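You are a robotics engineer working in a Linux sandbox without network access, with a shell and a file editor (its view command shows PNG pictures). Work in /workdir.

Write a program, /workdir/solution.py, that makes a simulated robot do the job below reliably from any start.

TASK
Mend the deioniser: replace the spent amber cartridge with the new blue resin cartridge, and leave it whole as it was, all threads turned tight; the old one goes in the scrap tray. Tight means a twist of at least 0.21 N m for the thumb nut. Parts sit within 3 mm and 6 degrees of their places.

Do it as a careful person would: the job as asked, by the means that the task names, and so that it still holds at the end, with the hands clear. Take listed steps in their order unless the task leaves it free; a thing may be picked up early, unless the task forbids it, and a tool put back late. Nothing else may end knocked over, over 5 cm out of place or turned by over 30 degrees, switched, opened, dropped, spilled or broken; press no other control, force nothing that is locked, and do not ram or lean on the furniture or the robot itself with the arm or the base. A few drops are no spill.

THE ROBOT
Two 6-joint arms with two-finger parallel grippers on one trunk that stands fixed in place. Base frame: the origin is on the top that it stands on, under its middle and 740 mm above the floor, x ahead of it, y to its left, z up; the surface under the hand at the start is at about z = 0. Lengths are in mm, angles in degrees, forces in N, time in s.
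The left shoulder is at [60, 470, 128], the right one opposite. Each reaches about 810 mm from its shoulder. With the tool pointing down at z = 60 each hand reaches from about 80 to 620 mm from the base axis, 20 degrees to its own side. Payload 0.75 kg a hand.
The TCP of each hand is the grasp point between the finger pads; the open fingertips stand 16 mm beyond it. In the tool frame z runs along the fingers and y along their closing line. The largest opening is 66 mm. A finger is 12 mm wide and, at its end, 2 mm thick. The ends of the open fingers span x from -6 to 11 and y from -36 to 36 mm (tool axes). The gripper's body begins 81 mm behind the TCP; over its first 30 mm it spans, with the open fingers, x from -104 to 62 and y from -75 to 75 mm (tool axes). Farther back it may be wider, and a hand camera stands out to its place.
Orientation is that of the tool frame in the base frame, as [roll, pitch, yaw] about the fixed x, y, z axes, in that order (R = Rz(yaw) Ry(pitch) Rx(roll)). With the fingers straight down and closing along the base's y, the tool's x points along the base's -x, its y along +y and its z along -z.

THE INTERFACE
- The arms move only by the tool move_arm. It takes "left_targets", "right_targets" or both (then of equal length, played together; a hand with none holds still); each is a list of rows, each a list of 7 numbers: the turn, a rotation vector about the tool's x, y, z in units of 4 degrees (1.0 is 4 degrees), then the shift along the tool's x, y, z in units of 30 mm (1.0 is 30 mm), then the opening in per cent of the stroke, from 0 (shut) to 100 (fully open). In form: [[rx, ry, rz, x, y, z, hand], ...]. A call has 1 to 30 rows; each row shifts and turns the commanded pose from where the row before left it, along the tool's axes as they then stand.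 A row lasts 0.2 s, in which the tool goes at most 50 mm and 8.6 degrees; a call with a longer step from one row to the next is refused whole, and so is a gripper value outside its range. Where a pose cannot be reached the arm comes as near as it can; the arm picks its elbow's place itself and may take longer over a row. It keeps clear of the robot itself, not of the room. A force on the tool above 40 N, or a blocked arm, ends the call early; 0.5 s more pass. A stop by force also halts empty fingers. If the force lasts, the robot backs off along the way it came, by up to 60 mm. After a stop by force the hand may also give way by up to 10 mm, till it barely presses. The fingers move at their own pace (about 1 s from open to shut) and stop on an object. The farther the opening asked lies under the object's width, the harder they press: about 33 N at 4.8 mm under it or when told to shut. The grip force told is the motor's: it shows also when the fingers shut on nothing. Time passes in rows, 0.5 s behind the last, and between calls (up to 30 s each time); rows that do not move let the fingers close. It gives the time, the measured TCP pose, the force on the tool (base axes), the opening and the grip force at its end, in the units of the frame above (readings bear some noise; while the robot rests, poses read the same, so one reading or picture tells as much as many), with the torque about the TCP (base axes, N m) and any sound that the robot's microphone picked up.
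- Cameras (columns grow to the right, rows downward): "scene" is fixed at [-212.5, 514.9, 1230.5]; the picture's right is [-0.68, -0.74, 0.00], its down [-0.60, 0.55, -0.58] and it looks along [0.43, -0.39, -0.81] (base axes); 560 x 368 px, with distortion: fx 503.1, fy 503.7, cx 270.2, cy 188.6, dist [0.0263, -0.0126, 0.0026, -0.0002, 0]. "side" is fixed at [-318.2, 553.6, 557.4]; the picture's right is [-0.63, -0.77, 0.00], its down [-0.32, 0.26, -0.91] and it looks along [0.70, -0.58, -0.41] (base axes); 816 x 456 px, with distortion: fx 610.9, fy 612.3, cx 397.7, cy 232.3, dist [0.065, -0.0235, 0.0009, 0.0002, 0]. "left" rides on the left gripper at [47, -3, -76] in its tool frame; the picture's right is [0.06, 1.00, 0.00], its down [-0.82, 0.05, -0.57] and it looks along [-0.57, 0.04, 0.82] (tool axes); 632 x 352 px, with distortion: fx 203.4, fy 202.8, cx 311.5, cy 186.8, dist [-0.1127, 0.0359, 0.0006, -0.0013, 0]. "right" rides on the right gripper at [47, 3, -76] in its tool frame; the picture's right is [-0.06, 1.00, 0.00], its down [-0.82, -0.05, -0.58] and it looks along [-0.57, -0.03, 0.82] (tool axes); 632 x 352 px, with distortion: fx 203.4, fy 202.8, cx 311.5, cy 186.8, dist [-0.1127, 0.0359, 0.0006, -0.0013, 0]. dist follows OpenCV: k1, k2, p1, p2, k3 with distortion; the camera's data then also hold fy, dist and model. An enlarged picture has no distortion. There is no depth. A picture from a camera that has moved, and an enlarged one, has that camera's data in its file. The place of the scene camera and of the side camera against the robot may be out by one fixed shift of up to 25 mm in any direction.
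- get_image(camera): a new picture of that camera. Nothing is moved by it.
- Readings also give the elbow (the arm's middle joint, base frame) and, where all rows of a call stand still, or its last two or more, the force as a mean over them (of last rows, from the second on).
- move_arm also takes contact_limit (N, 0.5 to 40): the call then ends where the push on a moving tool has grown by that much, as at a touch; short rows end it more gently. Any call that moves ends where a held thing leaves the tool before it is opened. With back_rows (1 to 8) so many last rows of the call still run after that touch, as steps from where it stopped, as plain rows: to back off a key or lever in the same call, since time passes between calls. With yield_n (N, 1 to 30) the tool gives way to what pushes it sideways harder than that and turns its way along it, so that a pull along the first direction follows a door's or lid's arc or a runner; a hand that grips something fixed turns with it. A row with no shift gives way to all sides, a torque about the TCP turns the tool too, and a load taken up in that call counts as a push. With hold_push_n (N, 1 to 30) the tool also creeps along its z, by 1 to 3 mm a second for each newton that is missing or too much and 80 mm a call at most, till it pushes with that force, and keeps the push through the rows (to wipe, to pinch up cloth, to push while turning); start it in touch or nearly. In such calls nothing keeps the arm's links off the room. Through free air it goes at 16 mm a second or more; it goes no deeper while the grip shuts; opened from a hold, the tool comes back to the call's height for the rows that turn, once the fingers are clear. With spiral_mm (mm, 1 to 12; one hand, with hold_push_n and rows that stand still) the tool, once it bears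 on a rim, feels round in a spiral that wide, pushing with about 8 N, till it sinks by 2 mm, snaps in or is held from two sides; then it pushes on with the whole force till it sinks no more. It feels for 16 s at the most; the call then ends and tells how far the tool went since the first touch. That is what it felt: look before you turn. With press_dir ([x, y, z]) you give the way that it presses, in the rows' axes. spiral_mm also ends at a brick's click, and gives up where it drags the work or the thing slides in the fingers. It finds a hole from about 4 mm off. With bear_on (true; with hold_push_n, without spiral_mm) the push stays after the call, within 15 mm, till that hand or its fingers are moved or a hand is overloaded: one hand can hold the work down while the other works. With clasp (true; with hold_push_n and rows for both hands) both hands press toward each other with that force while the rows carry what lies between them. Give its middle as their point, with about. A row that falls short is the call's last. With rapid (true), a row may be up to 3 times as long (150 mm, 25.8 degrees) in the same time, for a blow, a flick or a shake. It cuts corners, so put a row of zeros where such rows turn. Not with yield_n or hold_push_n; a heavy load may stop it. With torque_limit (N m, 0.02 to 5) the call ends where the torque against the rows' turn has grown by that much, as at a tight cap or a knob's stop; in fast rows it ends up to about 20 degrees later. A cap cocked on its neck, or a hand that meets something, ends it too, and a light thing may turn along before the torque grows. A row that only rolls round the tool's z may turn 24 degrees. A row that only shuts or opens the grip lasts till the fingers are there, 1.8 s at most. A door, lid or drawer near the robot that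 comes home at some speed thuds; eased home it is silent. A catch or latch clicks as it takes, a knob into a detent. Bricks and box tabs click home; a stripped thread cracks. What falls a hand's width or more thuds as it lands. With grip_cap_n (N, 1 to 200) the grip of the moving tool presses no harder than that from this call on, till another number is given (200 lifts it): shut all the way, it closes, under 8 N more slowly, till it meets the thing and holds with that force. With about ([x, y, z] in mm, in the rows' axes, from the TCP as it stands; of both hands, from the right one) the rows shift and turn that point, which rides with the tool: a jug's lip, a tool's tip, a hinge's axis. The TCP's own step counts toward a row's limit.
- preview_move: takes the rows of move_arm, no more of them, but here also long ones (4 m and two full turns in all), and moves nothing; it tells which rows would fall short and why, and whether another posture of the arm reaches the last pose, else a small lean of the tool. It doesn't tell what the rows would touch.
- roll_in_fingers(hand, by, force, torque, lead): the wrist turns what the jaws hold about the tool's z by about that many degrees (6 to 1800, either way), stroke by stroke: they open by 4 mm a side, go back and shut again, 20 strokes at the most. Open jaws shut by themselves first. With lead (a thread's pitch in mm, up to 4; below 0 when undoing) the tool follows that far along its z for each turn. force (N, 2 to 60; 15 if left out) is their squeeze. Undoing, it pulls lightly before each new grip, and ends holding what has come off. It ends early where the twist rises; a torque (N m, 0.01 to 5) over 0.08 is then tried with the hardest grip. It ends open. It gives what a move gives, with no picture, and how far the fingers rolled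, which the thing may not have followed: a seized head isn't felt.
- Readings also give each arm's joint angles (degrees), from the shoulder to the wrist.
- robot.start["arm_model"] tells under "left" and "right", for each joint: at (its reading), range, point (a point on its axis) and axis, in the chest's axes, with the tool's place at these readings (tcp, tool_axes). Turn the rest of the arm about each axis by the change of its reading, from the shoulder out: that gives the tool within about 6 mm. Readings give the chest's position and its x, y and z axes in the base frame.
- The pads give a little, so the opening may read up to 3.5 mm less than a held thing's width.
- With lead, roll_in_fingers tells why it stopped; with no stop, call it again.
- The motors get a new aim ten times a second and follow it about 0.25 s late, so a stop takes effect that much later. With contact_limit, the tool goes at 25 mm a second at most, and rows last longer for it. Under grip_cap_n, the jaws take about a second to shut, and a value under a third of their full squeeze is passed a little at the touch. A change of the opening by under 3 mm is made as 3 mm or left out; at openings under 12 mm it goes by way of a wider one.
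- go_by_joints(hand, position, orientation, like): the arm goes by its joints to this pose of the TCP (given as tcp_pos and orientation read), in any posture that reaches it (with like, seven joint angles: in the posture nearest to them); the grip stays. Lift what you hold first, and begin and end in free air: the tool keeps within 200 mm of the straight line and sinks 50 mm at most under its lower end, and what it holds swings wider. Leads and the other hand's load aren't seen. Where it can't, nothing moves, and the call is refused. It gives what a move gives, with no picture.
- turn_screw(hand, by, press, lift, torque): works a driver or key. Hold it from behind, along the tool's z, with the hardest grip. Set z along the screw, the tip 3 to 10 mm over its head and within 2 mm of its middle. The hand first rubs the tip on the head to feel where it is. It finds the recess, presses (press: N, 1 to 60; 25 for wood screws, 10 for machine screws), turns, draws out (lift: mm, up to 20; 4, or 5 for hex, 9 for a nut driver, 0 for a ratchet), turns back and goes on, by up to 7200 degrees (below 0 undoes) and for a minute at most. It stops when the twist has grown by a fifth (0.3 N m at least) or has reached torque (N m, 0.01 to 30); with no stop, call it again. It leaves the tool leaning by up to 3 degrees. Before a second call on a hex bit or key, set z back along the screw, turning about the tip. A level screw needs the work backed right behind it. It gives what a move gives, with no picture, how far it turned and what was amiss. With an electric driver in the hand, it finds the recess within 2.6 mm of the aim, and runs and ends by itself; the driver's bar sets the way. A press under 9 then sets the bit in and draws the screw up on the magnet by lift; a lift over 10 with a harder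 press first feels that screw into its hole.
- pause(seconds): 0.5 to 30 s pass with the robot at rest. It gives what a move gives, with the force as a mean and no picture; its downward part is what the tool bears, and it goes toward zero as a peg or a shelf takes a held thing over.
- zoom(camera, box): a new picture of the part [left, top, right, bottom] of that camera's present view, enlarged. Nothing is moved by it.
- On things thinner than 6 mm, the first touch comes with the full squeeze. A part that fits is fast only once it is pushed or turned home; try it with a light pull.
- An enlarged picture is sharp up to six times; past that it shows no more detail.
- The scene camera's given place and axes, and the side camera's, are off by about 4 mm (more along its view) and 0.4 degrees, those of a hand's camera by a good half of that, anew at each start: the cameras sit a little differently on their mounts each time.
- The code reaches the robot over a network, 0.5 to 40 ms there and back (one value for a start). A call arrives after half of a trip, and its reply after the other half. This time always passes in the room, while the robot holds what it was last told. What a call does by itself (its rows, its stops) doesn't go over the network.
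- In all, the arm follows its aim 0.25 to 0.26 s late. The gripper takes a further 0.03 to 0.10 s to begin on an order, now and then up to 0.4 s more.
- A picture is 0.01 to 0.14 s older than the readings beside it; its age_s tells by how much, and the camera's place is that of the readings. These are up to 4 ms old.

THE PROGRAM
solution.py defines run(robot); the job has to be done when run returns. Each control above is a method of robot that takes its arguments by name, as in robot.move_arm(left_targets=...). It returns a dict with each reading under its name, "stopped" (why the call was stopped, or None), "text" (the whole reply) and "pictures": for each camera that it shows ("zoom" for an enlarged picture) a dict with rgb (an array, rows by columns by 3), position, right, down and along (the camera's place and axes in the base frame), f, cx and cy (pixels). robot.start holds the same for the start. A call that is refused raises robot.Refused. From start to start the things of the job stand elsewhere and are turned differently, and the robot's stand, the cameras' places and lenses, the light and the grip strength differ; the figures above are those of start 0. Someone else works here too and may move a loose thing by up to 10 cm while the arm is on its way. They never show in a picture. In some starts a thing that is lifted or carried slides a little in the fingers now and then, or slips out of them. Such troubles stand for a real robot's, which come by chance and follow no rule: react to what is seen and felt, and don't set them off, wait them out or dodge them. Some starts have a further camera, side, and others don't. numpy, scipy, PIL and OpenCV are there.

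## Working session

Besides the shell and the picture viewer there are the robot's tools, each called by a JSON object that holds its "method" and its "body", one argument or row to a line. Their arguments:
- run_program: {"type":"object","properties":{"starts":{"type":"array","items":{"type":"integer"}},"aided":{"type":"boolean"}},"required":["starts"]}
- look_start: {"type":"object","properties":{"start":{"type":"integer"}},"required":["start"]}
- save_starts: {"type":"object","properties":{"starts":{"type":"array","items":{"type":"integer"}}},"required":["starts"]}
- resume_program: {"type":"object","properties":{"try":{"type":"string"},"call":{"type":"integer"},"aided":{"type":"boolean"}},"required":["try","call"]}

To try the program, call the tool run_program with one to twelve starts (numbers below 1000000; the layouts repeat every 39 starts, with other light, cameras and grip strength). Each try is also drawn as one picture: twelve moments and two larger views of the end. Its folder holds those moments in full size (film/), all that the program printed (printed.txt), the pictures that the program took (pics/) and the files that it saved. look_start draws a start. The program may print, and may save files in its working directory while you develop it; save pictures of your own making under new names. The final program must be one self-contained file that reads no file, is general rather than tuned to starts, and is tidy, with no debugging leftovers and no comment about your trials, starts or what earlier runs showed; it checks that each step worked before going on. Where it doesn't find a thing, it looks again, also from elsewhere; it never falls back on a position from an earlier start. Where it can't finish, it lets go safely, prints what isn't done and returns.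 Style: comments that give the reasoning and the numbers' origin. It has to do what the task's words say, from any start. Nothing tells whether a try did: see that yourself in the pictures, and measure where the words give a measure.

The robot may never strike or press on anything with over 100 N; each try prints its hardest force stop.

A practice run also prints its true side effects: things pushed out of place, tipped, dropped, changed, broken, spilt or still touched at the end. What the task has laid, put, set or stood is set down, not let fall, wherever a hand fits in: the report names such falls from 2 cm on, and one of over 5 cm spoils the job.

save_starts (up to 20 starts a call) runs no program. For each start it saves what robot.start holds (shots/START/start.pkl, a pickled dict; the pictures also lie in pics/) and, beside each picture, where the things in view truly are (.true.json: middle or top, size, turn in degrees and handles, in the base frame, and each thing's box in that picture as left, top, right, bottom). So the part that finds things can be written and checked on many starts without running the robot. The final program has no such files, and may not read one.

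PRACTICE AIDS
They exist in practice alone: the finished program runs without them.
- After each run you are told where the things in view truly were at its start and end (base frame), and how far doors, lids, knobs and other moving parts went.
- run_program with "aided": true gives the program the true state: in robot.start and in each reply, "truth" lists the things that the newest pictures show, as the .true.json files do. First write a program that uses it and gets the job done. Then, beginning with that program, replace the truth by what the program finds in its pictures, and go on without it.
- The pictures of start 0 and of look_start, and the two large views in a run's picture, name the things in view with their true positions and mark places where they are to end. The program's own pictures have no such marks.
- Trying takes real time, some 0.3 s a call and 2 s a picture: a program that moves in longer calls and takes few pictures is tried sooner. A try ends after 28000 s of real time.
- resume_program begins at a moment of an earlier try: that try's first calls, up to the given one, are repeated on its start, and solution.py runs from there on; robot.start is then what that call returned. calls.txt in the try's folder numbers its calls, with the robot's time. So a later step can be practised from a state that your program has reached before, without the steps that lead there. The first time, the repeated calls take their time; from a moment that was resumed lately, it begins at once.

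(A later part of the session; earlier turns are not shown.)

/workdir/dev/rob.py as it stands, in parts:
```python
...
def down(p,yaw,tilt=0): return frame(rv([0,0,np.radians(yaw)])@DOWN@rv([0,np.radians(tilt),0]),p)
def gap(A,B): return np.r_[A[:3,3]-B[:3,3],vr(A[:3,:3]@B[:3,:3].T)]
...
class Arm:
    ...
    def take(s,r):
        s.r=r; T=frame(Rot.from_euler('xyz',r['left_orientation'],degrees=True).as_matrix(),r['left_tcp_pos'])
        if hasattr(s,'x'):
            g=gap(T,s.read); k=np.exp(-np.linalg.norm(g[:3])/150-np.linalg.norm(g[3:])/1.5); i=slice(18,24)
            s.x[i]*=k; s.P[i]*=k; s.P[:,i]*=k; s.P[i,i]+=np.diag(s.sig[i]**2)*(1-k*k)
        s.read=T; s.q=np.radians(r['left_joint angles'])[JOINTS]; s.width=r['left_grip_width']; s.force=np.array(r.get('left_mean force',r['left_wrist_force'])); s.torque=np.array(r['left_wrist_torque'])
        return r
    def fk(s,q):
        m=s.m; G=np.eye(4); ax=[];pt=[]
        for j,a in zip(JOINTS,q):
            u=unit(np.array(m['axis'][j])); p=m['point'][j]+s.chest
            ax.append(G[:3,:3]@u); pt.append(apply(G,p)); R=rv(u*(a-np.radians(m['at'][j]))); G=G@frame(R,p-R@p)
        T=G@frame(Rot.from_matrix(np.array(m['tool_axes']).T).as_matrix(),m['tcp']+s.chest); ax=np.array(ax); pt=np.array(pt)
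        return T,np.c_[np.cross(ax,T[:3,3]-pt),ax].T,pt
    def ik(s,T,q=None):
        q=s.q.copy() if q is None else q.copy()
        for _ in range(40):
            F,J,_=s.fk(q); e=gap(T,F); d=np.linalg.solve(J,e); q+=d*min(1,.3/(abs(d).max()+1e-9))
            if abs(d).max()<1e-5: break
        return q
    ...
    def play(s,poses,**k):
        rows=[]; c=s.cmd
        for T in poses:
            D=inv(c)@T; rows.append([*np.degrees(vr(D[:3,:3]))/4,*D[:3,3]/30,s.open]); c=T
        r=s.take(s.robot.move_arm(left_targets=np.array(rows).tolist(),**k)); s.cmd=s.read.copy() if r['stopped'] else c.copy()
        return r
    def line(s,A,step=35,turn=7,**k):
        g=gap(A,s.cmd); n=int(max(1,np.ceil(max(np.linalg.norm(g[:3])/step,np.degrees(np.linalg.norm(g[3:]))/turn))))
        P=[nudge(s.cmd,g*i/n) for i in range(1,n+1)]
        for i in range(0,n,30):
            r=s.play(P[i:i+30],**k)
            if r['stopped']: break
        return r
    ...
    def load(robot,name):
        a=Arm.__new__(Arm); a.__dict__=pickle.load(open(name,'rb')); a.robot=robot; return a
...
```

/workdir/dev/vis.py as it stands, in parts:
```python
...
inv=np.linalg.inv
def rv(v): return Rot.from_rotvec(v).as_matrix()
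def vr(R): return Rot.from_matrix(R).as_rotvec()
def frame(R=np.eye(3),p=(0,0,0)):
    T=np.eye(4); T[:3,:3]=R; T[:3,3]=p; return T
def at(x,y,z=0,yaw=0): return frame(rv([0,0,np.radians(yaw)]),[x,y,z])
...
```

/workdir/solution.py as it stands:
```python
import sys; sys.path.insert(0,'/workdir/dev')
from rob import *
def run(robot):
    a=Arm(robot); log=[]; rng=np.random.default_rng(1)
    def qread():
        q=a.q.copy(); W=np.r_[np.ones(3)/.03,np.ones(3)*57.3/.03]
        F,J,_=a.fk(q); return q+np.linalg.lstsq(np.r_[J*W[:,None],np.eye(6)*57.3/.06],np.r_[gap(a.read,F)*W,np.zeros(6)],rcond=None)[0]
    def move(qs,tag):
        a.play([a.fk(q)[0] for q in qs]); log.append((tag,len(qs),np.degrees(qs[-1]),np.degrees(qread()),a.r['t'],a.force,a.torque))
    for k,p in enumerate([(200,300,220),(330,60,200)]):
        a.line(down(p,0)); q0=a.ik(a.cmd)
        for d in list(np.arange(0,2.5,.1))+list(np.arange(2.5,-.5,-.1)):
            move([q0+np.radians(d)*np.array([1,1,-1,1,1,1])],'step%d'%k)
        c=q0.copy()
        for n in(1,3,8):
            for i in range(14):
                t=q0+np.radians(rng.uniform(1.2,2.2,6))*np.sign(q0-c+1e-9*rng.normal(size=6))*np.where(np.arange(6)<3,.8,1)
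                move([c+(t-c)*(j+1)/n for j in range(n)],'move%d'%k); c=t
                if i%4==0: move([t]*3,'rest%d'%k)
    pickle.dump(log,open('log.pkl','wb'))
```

{"method": "run_program", "body": {
  "starts": [0,5]
}}

```text
start 0: the program crashed; ended at 42 s after 59 calls; force stops 0; side effects: none; picture: runs/015_start0/film.png
truly, at the start (base frame, mm): deioniser base middle [277.0, 216.0, 67.0], turned -105.0 degrees; carbon cartridge middle [292.0, 272.0, 64.0], turned -105.0 degrees; blue resin cartridge middle [445.0, 102.0, 42.0], turned -34.0 degrees; fine filter cartridge middle [262.0, 160.0, 64.0], turned -105.0 degrees; deioniser head middle [277.0, 216.0, 105.0], turned -105.0 degrees; pressure sleeve middle [302.0, 313.0, 118.0], turned -105.0 degrees; pressure sleeve middle [252.0, 119.0, 118.0], turned -105.0 degrees; thumb nut middle [302.0, 313.0, 131.0], turned -105.0 degrees; thumb nut middle [252.0, 119.0, 131.0], turned -105.0 degrees; spent amber cartridge middle [277.0, 216.0, 64.0], turned -105.0 degrees; spent tray top [336.0, -62.0, 4.0], turned -101.0 degrees; sealing ring middle [265.0, -430.0, 16.0], turned -90.0 degrees; sonde body middle [390.0, -430.0, 38.0], turned -90.0 degrees; seal rest middle [265.0, -430.0, 7.0], turned -90.0 degrees; battery middle [298.0, -305.0, 30.0], turned -90.0 degrees; battery middle [252.0, -305.0, 30.0], turned -90.0 degrees
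truly, at the end (base frame, mm): deioniser base middle [277.0, 216.0, 67.0], turned -105.0 degrees; carbon cartridge middle [292.0, 272.0, 64.0], turned -105.0 degrees; blue resin cartridge middle [445.0, 102.0, 42.0], turned -34.0 degrees; fine filter cartridge middle [262.0, 160.0, 64.0], turned -105.0 degrees; deioniser head middle [277.0, 216.0, 105.0], turned -105.0 degrees; pressure sleeve middle [302.0, 313.0, 118.0], turned -105.0 degrees; pressure sleeve middle [252.0, 119.0, 118.0], turned -105.0 degrees; thumb nut middle [302.0, 313.0, 131.0], turned -105.0 degrees; thumb nut middle [252.0, 119.0, 131.0], turned -105.0 degrees; spent amber cartridge middle [277.0, 216.0, 64.0], turned -105.0 degrees; spent tray top [336.0, -62.0, 4.0], turned -101.0 degrees; sealing ring middle [265.0, -430.0, 16.0], turned -90.0 degrees; sonde body middle [390.0, -430.0, 38.0], turned -90.0 degrees; seal rest middle [265.0, -430.0, 7.0], turned -90.0 degrees; battery middle [298.0, -305.0, 30.0], turned -90.0 degrees; battery middle [252.0, -305.0, 30.0], turned -90.0 degrees
Traceback (most recent call last):
  File "solution.py", line 18, in run
    move([c+(t-c)*(j+1)/n for j in range(n)],'move%d'%k); c=t
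    ~~~~^^^^^^^^^^^^^^^^^^^^^^^^^^^^^^^^^^^^^^^^^^^^^^^^
  File "solution.py", line 9, in move
    a.play([a.fk(q)[0] for q in qs]); log.append((tag,len(qs),np.degrees(qs[-1]),np.degrees(qread()),a.r['t'],a.force,a.torque))
    ~~~~~~^^^^^^^^^^^^^^^^^^^^^^^^^^
  File "/workdir/dev/rob.py", line 54, in play
    r=s.take(s.robot.move_arm(left_targets=np.array(rows).tolist(),**k)); s.cmd=s.read.copy() if r['stopped'] else c.copy()
             ~~~~~~~~~~~~~~~~^^^^^^^^^^^^^^^^^^^^^^^^^^^^^^^^^^^^^^^^^^
Refused: row 1 steps farther than a row can; nothing moved

start 5: the program crashed; ended at 44 s after 59 calls; force stops 0; side effects: none; picture: runs/015_start5/film.png
truly, at the start (base frame, mm): deioniser base middle [193.0, 173.0, 67.0], turned -30.0 degrees; carbon cartridge middle [143.0, 202.0, 64.0], turned -30.0 degrees; blue resin cartridge middle [414.0, 352.0, 42.0], turned 103.0 degrees; fine filter cartridge middle [243.0, 143.0, 64.0], turned -30.0 degrees; deioniser head middle [193.0, 173.0, 105.0], turned -30.0 degrees; pressure sleeve middle [107.0, 223.0, 118.0], turned -30.0 degrees; pressure sleeve middle [279.0, 122.0, 118.0], turned -30.0 degrees; thumb nut middle [107.0, 223.0, 131.0], turned -30.0 degrees; thumb nut middle [279.0, 122.0, 131.0], turned -30.0 degrees; spent amber cartridge middle [193.0, 173.0, 64.0], turned -30.0 degrees; spent tray top [402.0, -50.0, 4.0], turned -73.0 degrees; sealing ring middle [265.0, -430.0, 16.0], turned -90.0 degrees; sonde body middle [390.0, -430.0, 38.0], turned -90.0 degrees; seal rest middle [265.0, -430.0, 7.0], turned -90.0 degrees; battery middle [298.0, -305.0, 30.0], turned -90.0 degrees; battery middle [252.0, -305.0, 30.0], turned -90.0 degrees
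truly, at the end (base frame, mm): deioniser base middle [193.0, 173.0, 67.0], turned -30.0 degrees; carbon cartridge middle [143.0, 202.0, 64.0], turned -30.0 degrees; blue resin cartridge middle [414.0, 352.0, 42.0], turned 103.0 degrees; fine filter cartridge middle [243.0, 143.0, 64.0], turned -30.0 degrees; deioniser head middle [193.0, 173.0, 105.0], turned -30.0 degrees; pressure sleeve middle [107.0, 223.0, 118.0], turned -30.0 degrees; pressure sleeve middle [279.0, 122.0, 118.0], turned -30.0 degrees; thumb nut middle [107.0, 223.0, 131.0], turned -30.0 degrees; thumb nut middle [279.0, 122.0, 131.0], turned -30.0 degrees; spent amber cartridge middle [193.0, 173.0, 64.0], turned -30.0 degrees; spent tray top [402.0, -50.0, 4.0], turned -73.0 degrees; sealing ring middle [265.0, -430.0, 16.0], turned -90.0 degrees; sonde body middle [390.0, -430.0, 38.0], turned -90.0 degrees; seal rest middle [265.0, -430.0, 7.0], turned -90.0 degrees; battery middle [298.0, -305.0, 30.0], turned -90.0 degrees; battery middle [252.0, -305.0, 30.0], turned -90.0 degrees
Traceback (most recent call last):
  File "solution.py", line 18, in run
    move([c+(t-c)*(j+1)/n for j in range(n)],'move%d'%k); c=t
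    ~~~~^^^^^^^^^^^^^^^^^^^^^^^^^^^^^^^^^^^^^^^^^^^^^^^^
  File "solution.py", line 9, in move
    a.play([a.fk(q)[0] for q in qs]); log.append((tag,len(qs),np.degrees(qs[-1]),np.degrees(qread()),a.r['t'],a.force,a.torque))
    ~~~~~~^^^^^^^^^^^^^^^^^^^^^^^^^^
  File "/workdir/dev/rob.py", line 54, in play
    r=s.take(s.robot.move_arm(left_targets=np.array(rows).tolist(),**k)); s.cmd=s.read.copy() if r['stopped'] else c.copy()
             ~~~~~~~~~~~~~~~~^^^^^^^^^^^^^^^^^^^^^^^^^^^^^^^^^^^^^^^^^^
Refused: row 1 steps farther than a row can; nothing moved
```

```bash
cd /workdir; python3 -c "import matplotlib; print(matplotlib.__version__)"; cat > dev/t3.py <<'E'
import pickle,numpy as np,sys,glob
np.set_printoptions(precision=2,suppress=True,linewidth=200)
for f in sorted(glob.glob('/workdir/runs/015*/log.pkl')):
    log=pickle.load(open(f,'rb')); print(f)
    if f.endswith('0/log.pkl'):
        for k in '1':
            L=[l for l in log if l[0]=='step'+k]
            for l in L: print(np.round(l[2][0]-L[0][2][0],1),l[3]-L[0][2],l[2]-l[3])
    for k in '01':
        for n in (1,3,8):
            rows=[(np.sign(l[2]-p[2]),l[2]-l[3]) for p,l in zip(log,log[1:]) if l[0]=='move'+k and l[1]==n and p[0][:4]!='step']
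            S=np.array([r[0] for r in rows]); E=np.array([r[1] for r in rows])
            up=np.array([E[S[:,j]>0,j].mean() for j in range(6)]); dn=np.array([E[S[:,j]<0,j].mean() for j in range(6)])
            print(k,n,'bias',(up+dn)/2,'db',(up-dn)/2,'sd',np.std(E-np.where(S>0,up,dn),0))
        print('rest',np.abs([l[3]-p[3] for p,l in zip(log,log[1:]) if l[0]=='rest'+k]).mean(0))
E
python3 dev/t3.py
```

```text
Traceback (most recent call last):
  File "<string>", line 1, in <module>
    import matplotlib; print(matplotlib.__version__)
    ^^^^^^^^^^^^^^^^^
ModuleNotFoundError: No module named 'matplotlib'
```

```bash
cd /workdir; sed -i 's/rng.uniform(1.2,2.2,6)/rng.uniform(.7,1.2,6)/; s/np.where(np.arange(6)<3,.8,1)/1/; s/for n in(1,3,8)/for n in(2,4,10)/' solution.py; sed -i 's/015\*/016*/; s/for n in (1,3,8)/for n in (2,4,10)/' dev/t3.py
```

```text
(no output)
```

{"method": "run_program", "body": {
  "starts": [0,5],
  "aided": true
}}

```text
start 0: the program ran to its end; ended at 243 s after 220 calls; force stops 0; side effects: none; picture: runs/016_start0/film.png
truly, at the start (base frame, mm): deioniser base middle [277.0, 216.0, 67.0], turned -105.0 degrees; carbon cartridge middle [292.0, 272.0, 64.0], turned -105.0 degrees; blue resin cartridge middle [445.0, 102.0, 42.0], turned -34.0 degrees; fine filter cartridge middle [262.0, 160.0, 64.0], turned -105.0 degrees; deioniser head middle [277.0, 216.0, 105.0], turned -105.0 degrees; pressure sleeve middle [302.0, 313.0, 118.0], turned -105.0 degrees; pressure sleeve middle [252.0, 119.0, 118.0], turned -105.0 degrees; thumb nut middle [302.0, 313.0, 131.0], turned -105.0 degrees; thumb nut middle [252.0, 119.0, 131.0], turned -105.0 degrees; spent amber cartridge middle [277.0,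 216.0, 64.0], turned -105.0 degrees; spent tray top [336.0, -62.0, 4.0], turned -101.0 degrees; sealing ring middle [265.0, -430.0, 16.0], turned -90.0 degrees; sonde body middle [390.0, -430.0, 38.0], turned -90.0 degrees; seal rest middle [265.0, -430.0, 7.0], turned -90.0 degrees; battery middle [298.0, -305.0, 30.0], turned -90.0 degrees; battery middle [252.0, -305.0, 30.0], turned -90.0 degrees
truly, at the end (base frame, mm): deioniser base middle [277.0, 216.0, 67.0], turned -105.0 degrees; carbon cartridge middle [292.0, 272.0, 64.0], turned -105.0 degrees; blue resin cartridge middle [445.0, 102.0, 42.0], turned -34.0 degrees; fine filter cartridge middle [262.0, 160.0, 64.0], turned -105.0 degrees; deioniser head middle [277.0, 216.0, 105.0], turned -105.0 degrees; pressure sleeve middle [302.0, 313.0, 118.0], turned -105.0 degrees; pressure sleeve middle [252.0, 119.0, 118.0], turned -105.0 degrees; thumb nut middle [302.0, 313.0, 131.0], turned -105.0 degrees; thumb nut middle [252.0, 119.0, 131.0], turned -105.0 degrees; spent amber cartridge middle [277.0, 216.0, 64.0], turned -105.0 degrees; spent tray top [336.0, -62.0, 4.0], turned -101.0 degrees; scrap tray middle [336.0, -62.0, 12.0], turned -101.0 degrees; leaflet middle [609.0, 164.0, 133.0], turned -90.0 degrees; sealing ring middle [265.0, -430.0, 16.0], turned -90.0 degrees; sonde body middle [390.0, -430.0, 38.0], turned -90.0 degrees; seal rest middle [265.0, -430.0, 7.0], turned -90.0 degrees

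start 5: the program ran to its end; ended at 249 s after 220 calls; force stops 0; side effects: none; picture: runs/016_start5/film.png
truly, at the start (base frame, mm): deioniser base middle [193.0, 173.0, 67.0], turned -30.0 degrees; carbon cartridge middle [143.0, 202.0, 64.0], turned -30.0 degrees; blue resin cartridge middle [414.0, 352.0, 42.0], turned 103.0 degrees; fine filter cartridge middle [243.0, 143.0, 64.0], turned -30.0 degrees; deioniser head middle [193.0, 173.0, 105.0], turned -30.0 degrees; pressure sleeve middle [107.0, 223.0, 118.0], turned -30.0 degrees; pressure sleeve middle [279.0, 122.0, 118.0], turned -30.0 degrees; thumb nut middle [107.0, 223.0, 131.0], turned -30.0 degrees; thumb nut middle [279.0, 122.0, 131.0], turned -30.0 degrees; spent amber cartridge middle [193.0, 173.0, 64.0], turned -30.0 degrees; spent tray top [402.0, -50.0, 4.0], turned -73.0 degrees; sealing ring middle [265.0, -430.0, 16.0], turned -90.0 degrees; sonde body middle [390.0, -430.0, 38.0], turned -90.0 degrees; seal rest middle [265.0, -430.0, 7.0], turned -90.0 degrees; battery middle [298.0, -305.0, 30.0], turned -90.0 degrees; battery middle [252.0, -305.0, 30.0], turned -90.0 degrees
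truly, at the end (base frame, mm): deioniser base middle [193.0, 173.0, 67.0], turned -30.0 degrees; carbon cartridge middle [143.0, 202.0, 64.0], turned -30.0 degrees; blue resin cartridge middle [414.0, 352.0, 42.0], turned 103.0 degrees; fine filter cartridge middle [243.0, 143.0, 64.0], turned -30.0 degrees; deioniser head middle [193.0, 173.0, 105.0], turned -30.0 degrees; pressure sleeve middle [107.0, 223.0, 118.0], turned -30.0 degrees; pressure sleeve middle [279.0, 122.0, 118.0], turned -30.0 degrees; thumb nut middle [107.0, 223.0, 131.0], turned -30.0 degrees; thumb nut middle [279.0, 122.0, 131.0], turned -30.0 degrees; spent amber cartridge middle [193.0, 173.0, 64.0], turned -30.0 degrees; spent tray top [402.0, -50.0, 4.0], turned -73.0 degrees; scrap tray middle [402.0, -50.0, 12.0], turned -73.0 degrees; sealing ring middle [265.0, -430.0, 16.0], turned -90.0 degrees; sonde body middle [390.0, -430.0, 38.0], turned -90.0 degrees; seal rest middle [265.0, -430.0, 7.0], turned -90.0 degrees; turbidity probe middle [315.0, -235.0, 37.0], turned -90.0 degrees
```

```bash
cd /workdir; python3 dev/t3.py
```

```text
/workdir/runs/016_start0/log.pkl
0.0 [-0.26 -0.21  0.82 -0.34 -0.11 -0.09] [ 0.26  0.21 -0.82  0.34  0.11  0.09]
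0.1 [-0.25  0.2   0.22 -0.16  0.33 -0.07] [ 0.35 -0.1  -0.32  0.26 -0.23  0.17]
0.2 [-0.15  0.38 -0.03 -0.16  0.43  0.03] [ 0.35 -0.18 -0.17  0.36 -0.23  0.17]
0.3 [-0.1   0.4  -0.05 -0.15  0.43  0.07] [ 0.4  -0.1  -0.25  0.45 -0.13  0.23]
0.4 [ 0.03  0.71 -0.44 -0.    0.79  0.22] [ 0.37 -0.31  0.04  0.4  -0.39  0.18]
0.5 [ 0.12  0.65 -0.41 -0.07  0.79  0.31] [ 0.38 -0.15 -0.09  0.57 -0.29  0.19]
0.6 [ 0.27  0.9  -0.75  0.14  1.14  0.47] [ 0.33 -0.3   0.15  0.46 -0.54  0.13]
0.7 [ 0.32  0.89 -0.71  0.13  1.16  0.53] [ 0.38 -0.19  0.01  0.57 -0.46  0.17]
0.8 [ 0.59  0.92 -0.77  0.14  1.17  0.7 ] [ 0.21 -0.12 -0.03  0.66 -0.37  0.1 ]
0.9 [ 0.54  1.07 -0.96  0.33  1.46  0.68] [ 0.36 -0.17  0.06  0.57 -0.56  0.22]
1.0 [ 0.75  1.1  -1.01  0.34  1.46  0.89] [ 0.25 -0.1   0.01  0.66 -0.46  0.11]
1.1 [ 0.76  1.12 -1.02  0.93  1.49  0.88] [ 0.34 -0.02 -0.08  0.17 -0.39  0.22]
1.2 [ 0.79  1.32 -1.14  0.96  1.52  0.9 ] [ 0.41 -0.12 -0.06  0.24 -0.32  0.3 ]
1.3 [ 0.84  1.33 -1.17  0.95  1.49  0.96] [ 0.46 -0.03 -0.13  0.35 -0.19  0.34]
1.4 [ 0.99  1.55 -1.22  1.08  1.52  1.11] [ 0.41 -0.15 -0.18  0.32 -0.12  0.29]
1.5 [ 1.18  1.83 -1.59  1.16  1.91  1.29] [ 0.32 -0.33  0.09  0.34 -0.41  0.21]
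1.6 [ 1.25  1.83 -1.62  1.15  1.91  1.37] [ 0.35 -0.23  0.02  0.45 -0.31  0.23]
1.7 [ 1.27  2.01 -1.86  1.27  2.2   1.42] [ 0.43 -0.31  0.16  0.43 -0.5   0.28]
1.8 [ 1.49  2.03 -1.89  1.27  2.22  1.55] [ 0.31 -0.23  0.09  0.53 -0.42  0.25]
1.9 [ 1.65  2.36 -2.31  1.35  2.59  1.8 ] [ 0.25 -0.46  0.41  0.55 -0.69  0.1 ]
2.0 [ 1.72  2.37 -2.33  1.36  2.58  1.88] [ 0.28 -0.37  0.33  0.64 -0.58  0.12]
2.1 [ 1.78  2.4  -2.39  1.92  2.43  1.91] [ 0.32 -0.3   0.29  0.18 -0.33  0.19]
2.2 [ 1.77  2.38 -2.36  2.06  2.41  2.03] [ 0.43 -0.18  0.16  0.14 -0.21  0.17]
2.3 [ 1.88  2.35 -2.29  2.06  2.4   2.13] [ 0.42 -0.05 -0.01  0.24 -0.1   0.17]
2.4 [ 2.13  2.41 -2.35  2.06  2.39  2.29] [ 0.27 -0.01 -0.05  0.34  0.01  0.11]
2.5 [ 2.15  2.74 -2.5   2.31  2.91  2.32] [ 0.35 -0.24 -0.    0.19 -0.41  0.18]
2.4 [ 2.15  2.85 -2.64  2.31  2.95  2.32] [ 0.25 -0.45  0.24  0.09 -0.55  0.08]
2.3 [ 2.14  2.9  -2.82  2.05  3.09  2.37] [ 0.16 -0.6   0.52  0.25 -0.79 -0.07]
2.2 [ 2.15  2.86 -2.79  2.03  3.02  2.38] [ 0.05 -0.66  0.59  0.17 -0.82 -0.18]
2.1 [ 2.15  2.86 -2.79  2.03  3.02  2.38] [-0.05 -0.76  0.69  0.07 -0.92 -0.28]
2.0 [ 2.12  2.9  -2.56  2.05  2.31  2.36] [-0.12 -0.9   0.56 -0.05 -0.31 -0.36]
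1.9 [ 2.11  2.92 -2.55  1.74  2.35  2.31] [-0.21 -1.02  0.65  0.16 -0.45 -0.41]
1.8 [ 2.01  2.85 -2.45  1.7   2.46  2.2 ] [-0.21 -1.05  0.65  0.1  -0.66 -0.4 ]
1.7 [ 1.9   2.91 -2.56  1.67  2.35  2.09] [-0.2  -1.21  0.86  0.03 -0.65 -0.39]
1.6 [ 1.75  2.9  -2.55  1.71  2.22  1.94] [-0.15 -1.3   0.95 -0.11 -0.62 -0.34]
1.5 [ 1.72  2.87 -2.5   1.24  2.05  1.95] [-0.22 -1.37  1.    0.26 -0.55 -0.45]
1.4 [ 1.72  2.89 -2.47  1.21  2.04  1.94] [-0.32 -1.49  1.07  0.19 -0.64 -0.54]
1.3 [ 1.57  2.84 -2.4   1.18  2.06  1.78] [-0.27 -1.54  1.1   0.12 -0.76 -0.48]
1.2 [ 1.4   2.83 -2.44  1.17  2.09  1.62] [-0.2  -1.63  1.24  0.03 -0.89 -0.42]
1.1 [ 1.11  2.82 -2.07  1.14  1.62  1.33] [-0.01 -1.72  0.97 -0.04 -0.52 -0.23]
1.0 [ 1.12  2.6  -1.69  1.09  1.38  1.32] [-0.12 -1.6   0.69 -0.09 -0.38 -0.32]
0.9 [ 1.11  2.58 -1.71  0.67  1.5   1.28] [-0.21 -1.68  0.81  0.23 -0.6  -0.38]
0.8 [ 0.96  2.56 -1.74  0.67  1.52  1.12] [-0.16 -1.76  0.94  0.13 -0.72 -0.32]
0.7 [ 0.91  2.45 -1.67  0.62  1.28  1.06] [-0.21 -1.75  0.97  0.08 -0.58 -0.36]
0.6 [ 0.8   2.27 -1.48  0.62  1.27  0.95] [-0.2  -1.67  0.88 -0.02 -0.67 -0.35]
0.5 [ 0.69  2.25 -1.41  0.61  1.23  0.84] [-0.19 -1.75  0.91 -0.11 -0.73 -0.34]
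0.4 [ 0.66  2.26 -1.45  0.15  1.17  0.78] [-0.26 -1.86  1.05  0.25 -0.77 -0.38]
0.3 [ 0.54  2.18 -1.43  0.12  1.1   0.64] [-0.24 -1.88  1.13  0.18 -0.8  -0.34]
0.2 [ 0.42  2.18 -1.48  0.12  1.08  0.53] [-0.22 -1.98  1.28  0.08 -0.88 -0.33]
0.1 [ 0.29  1.84 -1.02  0.16  0.62  0.4 ] [-0.19 -1.74  0.92 -0.06 -0.52 -0.3 ]
0.0 [ 0.08  1.81 -0.96  0.06  0.52  0.19] [-0.08 -1.81  0.96 -0.06 -0.52 -0.19]
-0.1 [ 0.06  1.35 -0.34 -0.37  0.1   0.22] [-0.16 -1.45  0.44  0.27 -0.2  -0.32]
-0.2 [-0.01  1.32 -0.31 -0.35  0.12  0.17] [-0.19 -1.52  0.51  0.15 -0.32 -0.37]
-0.3 [-0.26  1.28 -0.3  -0.38  0.39  0.  ] [-0.04 -1.58  0.6   0.08 -0.69 -0.3 ]
-0.4 [-0.27  1.27 -0.3  -0.42  0.27 -0.01] [-0.13 -1.67  0.7   0.02 -0.67 -0.39]
0 2 bias [-0.04  0.12 -0.18  0.19 -0.02 -0.09] db [0.33 0.37 0.5  0.15 0.13 0.33] sd [0.13 0.12 0.15 0.07 0.13 0.15]
0 4 bias [-0.13  0.09 -0.17  0.23 -0.01 -0.17] db [0.24 0.28 0.52 0.18 0.08 0.32] sd [0.14 0.13 0.12 0.09 0.11 0.15]
0 10 bias [-0.04  0.01 -0.14  0.21  0.02 -0.13] db [0.32 0.34 0.45 0.15 0.13 0.27] sd [0.18 0.1  0.11 0.11 0.11 0.17]
rest [0.04 0.05 0.06 0.04 0.04 0.06]
1 2 bias [ 0.02 -0.93  0.26  0.29 -0.32 -0.08] db [0.27 0.75 0.37 0.18 0.06 0.44] sd [0.06 0.16 0.27 0.08 0.21 0.11]
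1 4 bias [ 0.13 -1.09  0.64  0.24 -0.5   0.07] db [0.29 0.76 0.34 0.15 0.01 0.3 ] sd [0.07 0.11 0.27 0.09 0.18 0.08]
1 10 bias [ 0.07 -1.35  0.87  0.29 -0.63 -0.13] db [ 0.34  0.77  0.27  0.11 -0.01  0.38] sd [0.1  0.09 0.15 0.12 0.13 0.12]
rest [0.03 0.03 0.05 0.04 0.05 0.02]
/workdir/runs/016_start5/log.pkl
0 2 bias [-0.19  0.16 -0.4   0.32  0.14 -0.15] db [0.35 0.34 0.5  0.18 0.17 0.44] sd [0.2  0.09 0.13 0.11 0.12 0.21]
0 4 bias [-0.16  0.12 -0.29  0.28  0.08 -0.07] db [0.37 0.39 0.38 0.17 0.17 0.27] sd [0.12 0.15 0.17 0.08 0.18 0.15]
0 10 bias [-0.08  0.   -0.18  0.25 -0.   -0.2 ] db [0.33 0.3  0.38 0.15 0.21 0.28] sd [0.16 0.1  0.13 0.1  0.12 0.27]
rest [0.06 0.04 0.03 0.08 0.08 0.03]
1 2 bias [ 0.05 -1.13  0.62  0.24 -0.5   0.02] db [0.28 0.73 0.43 0.22 0.06 0.3 ] sd [0.1  0.23 0.34 0.13 0.2  0.13]
1 4 bias [ 0.1  -1.16  0.57  0.33 -0.48  0.17] db [ 0.37  0.8   0.21  0.21 -0.13  0.39] sd [0.09 0.21 0.37 0.13 0.21 0.1 ]
1 10 bias [ 0.05 -1.24  0.6   0.32 -0.41  0.01] db [0.43 0.72 0.29 0.28 0.06 0.47] sd [0.11 0.23 0.3  0.1  0.22 0.19]
rest [0.02 0.03 0.08 0.04 0.05 0.03]
```

```bash
cd /workdir; cat > dev/t4.py <<'E'
import sys; sys.path.insert(0,'/workdir/dev')
from rob import *
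class R: pass
for st in (0,5):
    r=R(); r.start=pickle.load(open('/workdir/shots/%d/start.pkl'%st,'rb')); a=Arm(r)
    log=pickle.load(open('/workdir/runs/016_start%d/log.pkl'%st,'rb'))
    for k in '01':
        L=[l for l in log if l[0][-1]==k]
        J=a.fk(np.radians(L[0][2]))[1]
        if st==0: print(L[0][2]); print(J[:3]/57.3)
        tau=np.array([a.fk(np.radians(l[3]))[1].T@np.r_[l[5]/1000,l[6]] for l in L]); lag=np.array([l[2]-l[3] for l in L])
        res=[]
        for j in range(6):
            A=np.c_[tau[:,j],np.ones(len(L))]; c=np.linalg.lstsq(A,lag[:,j],rcond=None)[0]; e=lag[:,j]-A@c; res.append(e)
            print(st,k,'j',j,'deg/Nm %.2f  off %.2f  sd lag %.2f  res %.2f  tau range %.2f %.2f'%(*c,lag[:,j].std(),e.std(),tau[:,j].min(),tau[:,j].max()))
        res=np.array(res).T
        if k=='1': print((res@J.T/57.3)[::4,:3].T)
E
python3 dev/t4.py
```

```text
[ 50.48 -26.36 117.04   0.03  89.34  50.44]
[[-2.97  1.02 -2.26 -2.69 -2.22  0.  ]
 [-2.44 -1.24  2.74 -2.22  2.69  0.  ]
 [-0.   -3.84 -5.23  0.    0.   -0.  ]]
0 0 j 0 deg/Nm -0.87  off -0.17  sd lag 0.27  res 0.22  tau range -0.38 0.40
0 0 j 1 deg/Nm -0.48  off 0.06  sd lag 0.35  res 0.30  tau range -0.62 0.83
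0 0 j 2 deg/Nm -0.44  off -0.20  sd lag 0.46  res 0.20  tau range -1.69 1.50
0 0 j 3 deg/Nm -0.50  off 0.23  sd lag 0.20  res 0.17  tau range -0.41 0.51
0 0 j 4 deg/Nm 0.15  off 0.10  sd lag 0.20  res 0.19  tau range -0.87 0.70
0 0 j 5 deg/Nm -3.66  off -0.25  sd lag 0.33  res 0.23  tau range -0.12 0.12
[56.61 27.85 55.59  0.04 96.58 56.57]
[[-7.15  0.69 -1.59 -2.89 -1.92  0.  ]
 [-4.71 -1.05  2.41 -1.9   2.91  0.  ]
 [-0.   -8.57 -5.2   0.    0.   -0.  ]]
0 1 j 0 deg/Nm -0.38  off 0.12  sd lag 0.29  res 0.27  tau range -0.57 0.83
0 1 j 1 deg/Nm -0.32  off -0.87  sd lag 0.73  res 0.68  tau range -1.51 1.64
0 1 j 2 deg/Nm -0.23  off 0.57  sd lag 0.49  res 0.38  tau range -2.88 2.74
0 1 j 3 deg/Nm -0.34  off 0.24  sd lag 0.19  res 0.19  tau range -0.26 0.43
0 1 j 4 deg/Nm 0.05  off -0.49  sd lag 0.23  res 0.22  tau range -2.23 1.95
0 1 j 5 deg/Nm -4.32  off -0.10  sd lag 0.33  res 0.14  tau range -0.13 0.12
[[ 0.73 -0.87  0.36 -1.04 -0.53 -1.88  0.15  2.36  2.38  1.58  1.34  3.41  0.15  0.78 -2.13  0.94  1.29 -0.33  2.73 -2.43 -0.52 -1.94 -2.69 -1.66 -2.05  0.13 -1.77  3.31]
 [-2.36 -1.69 -1.68 -2.19 -1.59 -2.37 -0.91  0.5   1.39  2.12  1.71  2.49  1.74  1.22 -0.13 -0.82  1.8  -0.4   1.65 -0.54 -0.05 -0.78 -1.35 -0.56  0.35  0.94  0.58  3.98]
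 [-7.31 -8.1  -6.86 -8.53 -5.47 -7.69 -3.58 -4.37  0.22  8.96 10.29 11.06  8.46  7.67 -3.7  -0.95  6.72 -3.7   6.88 -3.06  7.   -3.12 -4.31 -3.97 -5.72  7.37 -3.12  6.4 ]]
5 0 j 0 deg/Nm -1.06  off -0.21  sd lag 0.30  res 0.24  tau range -0.36 0.56
5 0 j 1 deg/Nm -0.46  off 0.05  sd lag 0.37  res 0.33  tau range -0.63 0.80
5 0 j 2 deg/Nm -0.44  off -0.27  sd lag 0.46  res 0.20  tau range -1.55 1.53
5 0 j 3 deg/Nm -0.60  off 0.33  sd lag 0.20  res 0.17  tau range -0.40 0.53
5 0 j 4 deg/Nm 0.10  off 0.16  sd lag 0.21  res 0.21  tau range -0.80 0.75
5 0 j 5 deg/Nm -2.72  off -0.18  sd lag 0.33  res 0.29  tau range -0.13 0.10
5 1 j 0 deg/Nm -0.72  off 0.04  sd lag 0.37  res 0.30  tau range -0.73 0.66
5 1 j 1 deg/Nm -0.40  off -0.98  sd lag 0.72  res 0.63  tau range -1.43 1.86
5 1 j 2 deg/Nm -0.17  off 0.56  sd lag 0.48  res 0.42  tau range -2.67 2.62
5 1 j 3 deg/Nm -0.12  off 0.30  sd lag 0.23  res 0.23  tau range -0.33 0.30
5 1 j 4 deg/Nm 0.04  off -0.46  sd lag 0.28  res 0.28  tau range -2.12 1.95
5 1 j 5 deg/Nm -4.11  off 0.02  sd lag 0.37  res 0.22  tau range -0.12 0.15
[[-0.11 -2.4  -3.71 -1.49 -0.08 -0.59  1.5   3.39  2.77  2.29 -0.44  1.64  0.94  1.91 -2.51  2.23  3.68 -2.23  0.5  -2.79  0.04 -2.45 -2.21 -1.39 -1.87 -0.5  -2.07  0.81]
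 [-2.33 -2.59 -4.64 -2.84 -2.22 -1.81 -0.03  1.13  2.48  1.92  1.24  2.28  1.05  1.92 -0.35  2.35  2.57 -0.69 -0.32 -1.82  0.06 -0.61 -2.51 -1.16  0.55 -0.75 -0.65  1.38]
 [-7.16 -3.5  -6.14 -4.37 -6.51 -8.91 -2.14 -7.89 -1.03  7.31  8.    8.28  9.96 10.27  0.66 -2.5   4.26 -6.85  4.36 -2.65  6.35 -2.27  1.53 -6.12 -2.52  5.58 -7.58  5.05]]
```

```bash
cd /workdir; cat > solution.py <<'E'
import sys; sys.path.insert(0,'/workdir/dev')
from rob import *
def run(robot):
    t0=time.time()
    a=Arm(robot); log=[]; rng=np.random.default_rng(1); R=np.radians
    print(robot.preview_move(left_targets=[[0,0,0,0,0,1,100]])['text'])
    def qread():
        q=a.q.copy(); W=np.r_[np.ones(3)/.03,np.ones(3)*57.3/.03]
        F,J,_=a.fk(q); return q+np.linalg.lstsq(np.r_[J*W[:,None],np.eye(6)*57.3/.06],np.r_[gap(a.read,F)*W,np.zeros(6)],rcond=None)[0]
    def move(qs,tag):
        a.play([a.fk(q)[0] for q in qs]); q=qread(); log.append((tag,np.degrees(qs[-1]),np.degrees(q))); return q
    for k,p in enumerate([(400,180,215)]):
        a.line(down(p,0)); q0=a.ik(a.cmd)
        lo=move([q0-R(1),q0-R(1.5),q0-R(1.5),q0-R(.7),q0],'x'); hi=move([q0+R(1),q0+R(1.5),q0+R(1.5),q0+R(.7),q0],'x')
        bias=q0-(lo+hi)/2; d=(hi-lo)/2; print(np.degrees(bias),np.degrees(d)); q=hi
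        for name,pat in dict(A=[1,0],B=[1,1,0],C=[1,1,.75,.5,.25,0],D=[1,1,-.5,.25,0,0]).items():
            for sub in([0,2],[1,3],[4,5]):
                for i in range(9):
                    m=np.zeros(6,bool); m[sub]=True
                    t=q0+R(rng.uniform(-.2,.2,6))
                    q1=move([np.where(m,t+bias-f*(R(.9)+2*d),q+bias) for f in pat],(name,tuple(sub))); q=q1
    pickle.dump(log,open('log.pkl','wb')); print('real',time.time()-t0)
E
cat > dev/t3.py <<'E'
import pickle,numpy as np,sys,glob
np.set_printoptions(precision=2,suppress=True,linewidth=200)
for f in sorted(glob.glob('/workdir/runs/017*/log.pkl')):
    log=pickle.load(open(f,'rb')); print(f)
    for name in 'ABCD':
        sd=np.zeros(6); mean=np.zeros(6); held=[]
        for sub in((0,2),(1,3),(4,5)):
            L=[(l[1]-l[2],l[2]-p[2]) for p,l in zip(log,log[1:]) if l[0]==(name,sub)]; E=np.array([l[0] for l in L]); M=np.array([l[1] for l in L])
            sd[list(sub)]=E.std(0)[list(sub)]; mean[list(sub)]=E.mean(0)[list(sub)]; h=np.sqrt((M**2).mean(0)); h[list(sub)]=0; held.append(h)
        print(name,'sd',sd,'mean',mean,'held',*held)
E
```

```text
(no output)
```

{"method": "run_program", "body": {
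  "starts": [0,5],
  "aided": true
}}

```text
start 0: the program ran to its end; ended at 153 s after 112 calls; force stops 0; side effects: none; picture: runs/017_start0/film.png
truly, at the start (base frame, mm): deioniser base middle [277.0, 216.0, 67.0], turned -105.0 degrees; carbon cartridge middle [292.0, 272.0, 64.0], turned -105.0 degrees; blue resin cartridge middle [445.0, 102.0, 42.0], turned -34.0 degrees; fine filter cartridge middle [262.0, 160.0, 64.0], turned -105.0 degrees; deioniser head middle [277.0, 216.0, 105.0], turned -105.0 degrees; pressure sleeve middle [302.0, 313.0, 118.0], turned -105.0 degrees; pressure sleeve middle [252.0, 119.0, 118.0], turned -105.0 degrees; thumb nut middle [302.0, 313.0, 131.0], turned -105.0 degrees; thumb nut middle [252.0, 119.0, 131.0], turned -105.0 degrees; spent amber cartridge middle [277.0, 216.0, 64.0], turned -105.0 degrees; spent tray top [336.0, -62.0, 4.0], turned -101.0 degrees; sealing ring middle [265.0, -430.0, 16.0], turned -90.0 degrees; sonde body middle [390.0, -430.0, 38.0], turned -90.0 degrees; seal rest middle [265.0, -430.0, 7.0], turned -90.0 degrees; battery middle [298.0, -305.0, 30.0], turned -90.0 degrees; battery middle [252.0, -305.0, 30.0], turned -90.0 degrees
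truly, at the end (base frame, mm): deioniser base middle [277.0, 216.0, 67.0], turned -105.0 degrees; carbon cartridge middle [292.0, 272.0, 64.0], turned -105.0 degrees; blue resin cartridge middle [445.0, 102.0, 42.0], turned -34.0 degrees; fine filter cartridge middle [262.0, 160.0, 64.0], turned -105.0 degrees; deioniser head middle [277.0, 216.0, 105.0], turned -105.0 degrees; pressure sleeve middle [302.0, 313.0, 118.0], turned -105.0 degrees; pressure sleeve middle [252.0, 119.0, 118.0], turned -105.0 degrees; thumb nut middle [302.0, 313.0, 131.0], turned -105.0 degrees; thumb nut middle [252.0, 119.0, 131.0], turned -105.0 degrees; spent amber cartridge middle [277.0, 216.0, 64.0], turned -105.0 degrees; spent tray top [336.0, -62.0, 4.0], turned -101.0 degrees; leaflet middle [609.0, 164.0, 133.0], turned -90.0 degrees; sealing ring middle [265.0, -430.0, 16.0], turned -90.0 degrees; sonde body middle [390.0, -430.0, 38.0], turned -90.0 degrees; seal rest middle [265.0, -430.0, 7.0], turned -90.0 degrees; scrap tray middle [336.0, -62.0, 12.0], turned -101.0 degrees
every row is in reach
[-0.09 -0.72  0.25  0.12 -0.17 -0.12] [0.05 0.76 0.36 0.32 0.18 0.01]
real 45.11279249191284

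start 5: the program ran to its end; ended at 157 s after 112 calls; force stops 0; side effects: none; picture: runs/017_start5/film.png
truly, at the start (base frame, mm): deioniser base middle [193.0, 173.0, 67.0], turned -30.0 degrees; carbon cartridge middle [143.0, 202.0, 64.0], turned -30.0 degrees; blue resin cartridge middle [414.0, 352.0, 42.0], turned 103.0 degrees; fine filter cartridge middle [243.0, 143.0, 64.0], turned -30.0 degrees; deioniser head middle [193.0, 173.0, 105.0], turned -30.0 degrees; pressure sleeve middle [107.0, 223.0, 118.0], turned -30.0 degrees; pressure sleeve middle [279.0, 122.0, 118.0], turned -30.0 degrees; thumb nut middle [107.0, 223.0, 131.0], turned -30.0 degrees; thumb nut middle [279.0, 122.0, 131.0], turned -30.0 degrees; spent amber cartridge middle [193.0, 173.0, 64.0], turned -30.0 degrees; spent tray top [402.0, -50.0, 4.0], turned -73.0 degrees; sealing ring middle [265.0, -430.0, 16.0], turned -90.0 degrees; sonde body middle [390.0, -430.0, 38.0], turned -90.0 degrees; seal rest middle [265.0, -430.0, 7.0], turned -90.0 degrees; battery middle [298.0, -305.0, 30.0], turned -90.0 degrees; battery middle [252.0, -305.0, 30.0], turned -90.0 degrees
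truly, at the end (base frame, mm): deioniser base middle [193.0, 173.0, 67.0], turned -30.0 degrees; carbon cartridge middle [143.0, 202.0, 64.0], turned -30.0 degrees; blue resin cartridge middle [414.0, 352.0, 42.0], turned 103.0 degrees; fine filter cartridge middle [243.0, 143.0, 64.0], turned -30.0 degrees; deioniser head middle [193.0, 173.0, 105.0], turned -30.0 degrees; pressure sleeve middle [107.0, 223.0, 118.0], turned -30.0 degrees; pressure sleeve middle [279.0, 122.0, 118.0], turned -30.0 degrees; thumb nut middle [107.0, 223.0, 131.0], turned -30.0 degrees; thumb nut middle [279.0, 122.0, 131.0], turned -30.0 degrees; spent amber cartridge middle [193.0, 173.0, 64.0], turned -30.0 degrees; spent tray top [402.0, -50.0, 4.0], turned -73.0 degrees; leaflet middle [608.0, 307.0, 133.0], turned -84.0 degrees; scrap tray middle [402.0, -50.0, 12.0], turned -73.0 degrees; sealing ring middle [265.0, -430.0, 16.0], turned -90.0 degrees; sonde body middle [390.0, -430.0, 38.0], turned -90.0 degrees; seal rest middle [265.0, -430.0, 7.0], turned -90.0 degrees
every row is in reach
[-0.05 -0.71  0.06 -0.01 -0.14 -0.04] [0.14 0.85 0.27 0.19 0.06 0.15]
real 44.47906684875488
```

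```bash
cd /workdir; python3 dev/t3.py
```

```text
/workdir/runs/017_start0/log.pkl
A sd [0.09 0.17 0.14 0.11 0.15 0.08] mean [0.24 0.13 0.68 0.19 0.02 0.16] held [0.   0.03 0.   0.08 0.11 0.02] [0.03 0.   0.06 0.   0.21 0.03] [0.01 0.02 0.05 0.06 0.   0.  ]
B sd [0.1  0.18 0.29 0.12 0.14 0.13] mean [0.31 0.11 0.38 0.29 0.12 0.34] held [0.   0.03 0.   0.09 0.16 0.04] [0.02 0.   0.06 0.   0.15 0.05] [0.03 0.05 0.12 0.08 0.   0.  ]
C sd [0.04 0.18 0.26 0.15 0.15 0.19] mean [0.3  0.15 0.13 0.2  0.31 0.25] held [0.   0.04 0.   0.08 0.33 0.03] [0.03 0.   0.37 0.   0.33 0.03] [0.02 0.03 0.16 0.03 0.   0.  ]
D sd [0.08 0.18 0.15 0.09 0.12 0.11] mean [ 0.29 -0.44  0.13  0.15  0.18  0.17] held [0.   0.04 0.   0.11 0.37 0.08] [0.13 0.   0.2  0.   0.33 0.15] [0.03 0.02 0.14 0.1  0.   0.  ]
/workdir/runs/017_start5/log.pkl
A sd [0.1  0.21 0.28 0.12 0.2  0.11] mean [ 0.31  0.24  0.72  0.21 -0.07  0.48] held [0.   0.03 0.   0.1  0.2  0.02] [0.03 0.   0.16 0.   0.22 0.03] [0.01 0.02 0.06 0.09 0.   0.  ]
B sd [0.07 0.17 0.18 0.08 0.23 0.1 ] mean [ 0.36  0.14  0.64  0.26 -0.2   0.34] held [0.   0.03 0.   0.04 0.22 0.05] [0.05 0.   0.23 0.   0.29 0.1 ] [0.03 0.06 0.3  0.08 0.   0.  ]
C sd [0.05 0.12 0.17 0.1  0.26 0.1 ] mean [0.26 0.22 0.5  0.3  0.34 0.3 ] held [0.   0.03 0.   0.08 0.16 0.05] [0.03 0.   0.38 0.   0.52 0.03] [0.02 0.04 0.36 0.04 0.   0.  ]
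D sd [0.11 0.12 0.46 0.08 0.22 0.14] mean [ 0.04  0.08 -0.51  0.1   0.4   0.02] held [0.   0.17 0.   0.06 0.54 0.1 ] [0.03 0.   0.7  0.   0.6  0.04] [0.02 0.06 0.46 0.1  0.   0.  ]
```

```bash
cd /workdir; cat > solution.py <<'E'
import sys; sys.path.insert(0,'/workdir/dev')
from rob import *
def run(robot):
    a=Arm(robot); R=np.radians
    a.line(down((400,180,215),0)); q0=a.ik(a.cmd); C=a.cmd.copy()
    def centre(tag):
        P=[]
        for i in range(2):
            for sg in(1,-1):
                a.play([a.fk(q0+sg*f*R([1,1.5,-1.5,1,1,1]))[0] for f in(1,1.5,1.5,.7,0)]); P.append(a.ik(a.read)-q0)
        print(tag,np.degrees(np.mean(P,0)),a.fk(q0)[1][:3]@np.mean(P,0))
    centre('start'); centre('again')
    for i in range(6): a.play([C@at(.12*(k+1),0) for k in range(29)]+[C])
    centre('tiny rows')
    for i in range(3): a.play([C@frame(rv([0,R(4),0]),[0,0,15]),C]*15)
    centre('turn y + shift z')
    for i in range(40): a.play([C@at(5,0)]); a.play([C])
    centre('many calls')
    for i in range(3): a.play([C@at(20,0),C]*15)
    centre('shift x')
    print(robot.preview_move(left_targets=[[0,0,0,-10,0,0,100]])['text'])
E
```

```text
(no output)
```

{"method": "run_program", "body": {
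  "starts": [0],
  "aided": true
}}

```text
start 0: the program ran to its end; ended at 174 s after 118 calls; force stops 0; side effects: none; picture: runs/018_start0/film.png
truly, at the start (base frame, mm): deioniser base middle [277.0, 216.0, 67.0], turned -105.0 degrees; carbon cartridge middle [292.0, 272.0, 64.0], turned -105.0 degrees; blue resin cartridge middle [445.0, 102.0, 42.0], turned -34.0 degrees; fine filter cartridge middle [262.0, 160.0, 64.0], turned -105.0 degrees; deioniser head middle [277.0, 216.0, 105.0], turned -105.0 degrees; pressure sleeve middle [302.0, 313.0, 118.0], turned -105.0 degrees; pressure sleeve middle [252.0, 119.0, 118.0], turned -105.0 degrees; thumb nut middle [302.0, 313.0, 131.0], turned -105.0 degrees; thumb nut middle [252.0, 119.0, 131.0], turned -105.0 degrees; spent amber cartridge middle [277.0, 216.0, 64.0], turned -105.0 degrees; spent tray top [336.0, -62.0, 4.0], turned -101.0 degrees; sealing ring middle [265.0, -430.0, 16.0], turned -90.0 degrees; sonde body middle [390.0, -430.0, 38.0], turned -90.0 degrees; seal rest middle [265.0, -430.0, 7.0], turned -90.0 degrees; battery middle [298.0, -305.0, 30.0], turned -90.0 degrees; battery middle [252.0, -305.0, 30.0], turned -90.0 degrees
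truly, at the end (base frame, mm): deioniser base middle [277.0, 216.0, 67.0], turned -105.0 degrees; carbon cartridge middle [292.0, 272.0, 64.0], turned -105.0 degrees; blue resin cartridge middle [445.0, 102.0, 42.0], turned -34.0 degrees; fine filter cartridge middle [262.0, 160.0, 64.0], turned -105.0 degrees; deioniser head middle [277.0, 216.0, 105.0], turned -105.0 degrees; pressure sleeve middle [302.0, 313.0, 118.0], turned -105.0 degrees; pressure sleeve middle [252.0, 119.0, 118.0], turned -105.0 degrees; thumb nut middle [302.0, 313.0, 131.0], turned -105.0 degrees; thumb nut middle [252.0, 119.0, 131.0], turned -105.0 degrees; spent amber cartridge middle [277.0, 216.0, 64.0], turned -105.0 degrees; spent tray top [336.0, -62.0, 4.0], turned -101.0 degrees; leaflet middle [609.0, 164.0, 133.0], turned -90.0 degrees; sealing ring middle [265.0, -430.0, 16.0], turned -90.0 degrees; sonde body middle [390.0, -430.0, 38.0], turned -90.0 degrees; seal rest middle [265.0, -430.0, 7.0], turned -90.0 degrees; scrap tray middle [336.0, -62.0, 12.0], turned -101.0 degrees
start [ 0.03  0.75 -0.22 -0.07  0.19  0.1 ] [ 0.87 -0.75 -4.67]
again [-0.05  0.64 -0.2  -0.02  0.22 -0.03] [ 0.93 -0.17 -4.01]
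tiny rows [-0.35  1.22 -1.01 -0.11  0.51 -0.26] [ 4.54  0.25 -4.24]
turn y + shift z [-0.6   1.52 -1.74 -0.04  0.91 -0.63] [ 6.65  0.68 -2.73]
many calls [-0.61  1.66 -1.92  0.03  0.99 -0.46] [ 6.93  0.21 -2.93]
shift x [-0.73  1.62 -1.85 -0.1   0.97 -0.61] [ 7.63  1.38 -2.95]
left hand would fall short: row 1 (row 1: the arm is stretched; short by 200.0 mm and 0.0 degrees; no clear posture reaches the last pose from here)
```

```bash
cd /workdir; cat > solution.py <<'E'
import sys; sys.path.insert(0,'/workdir/dev')
from rob import *
def run(robot):
    a=Arm(robot)
    a.line(down((330,280,250),45))
    def test(tag,row,n):
        a.take(robot.move_arm(left_targets=[[*np.array(row)*30,100]])) ; T=a.read.copy()
        for i in range(n): a.take(robot.move_arm(left_targets=[[*row,100]]*30))
        D=inv(T)@a.read; print(tag,np.degrees(vr(D[:3,:3]))/n/30,D[:3,3]/n/30*10)
        a.take(robot.move_arm(left_targets=[[*-np.array(row)*n*3,100]]*10))
    np.set_printoptions(precision=3)
    test('x .1 mm',[0,0,0,.1/30,0,0],6)
    test('x .24 mm',[0,0,0,.24/30,0,0],5)
    test('rz .14',[0,0,.14/4,0,0,0],4)
    test('ry .07',[0,.07/4,0,0,0,0],5)
    test('ry .1',[0,.1/4,0,0,0,0],4)
E
```

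```text
(no output)
```

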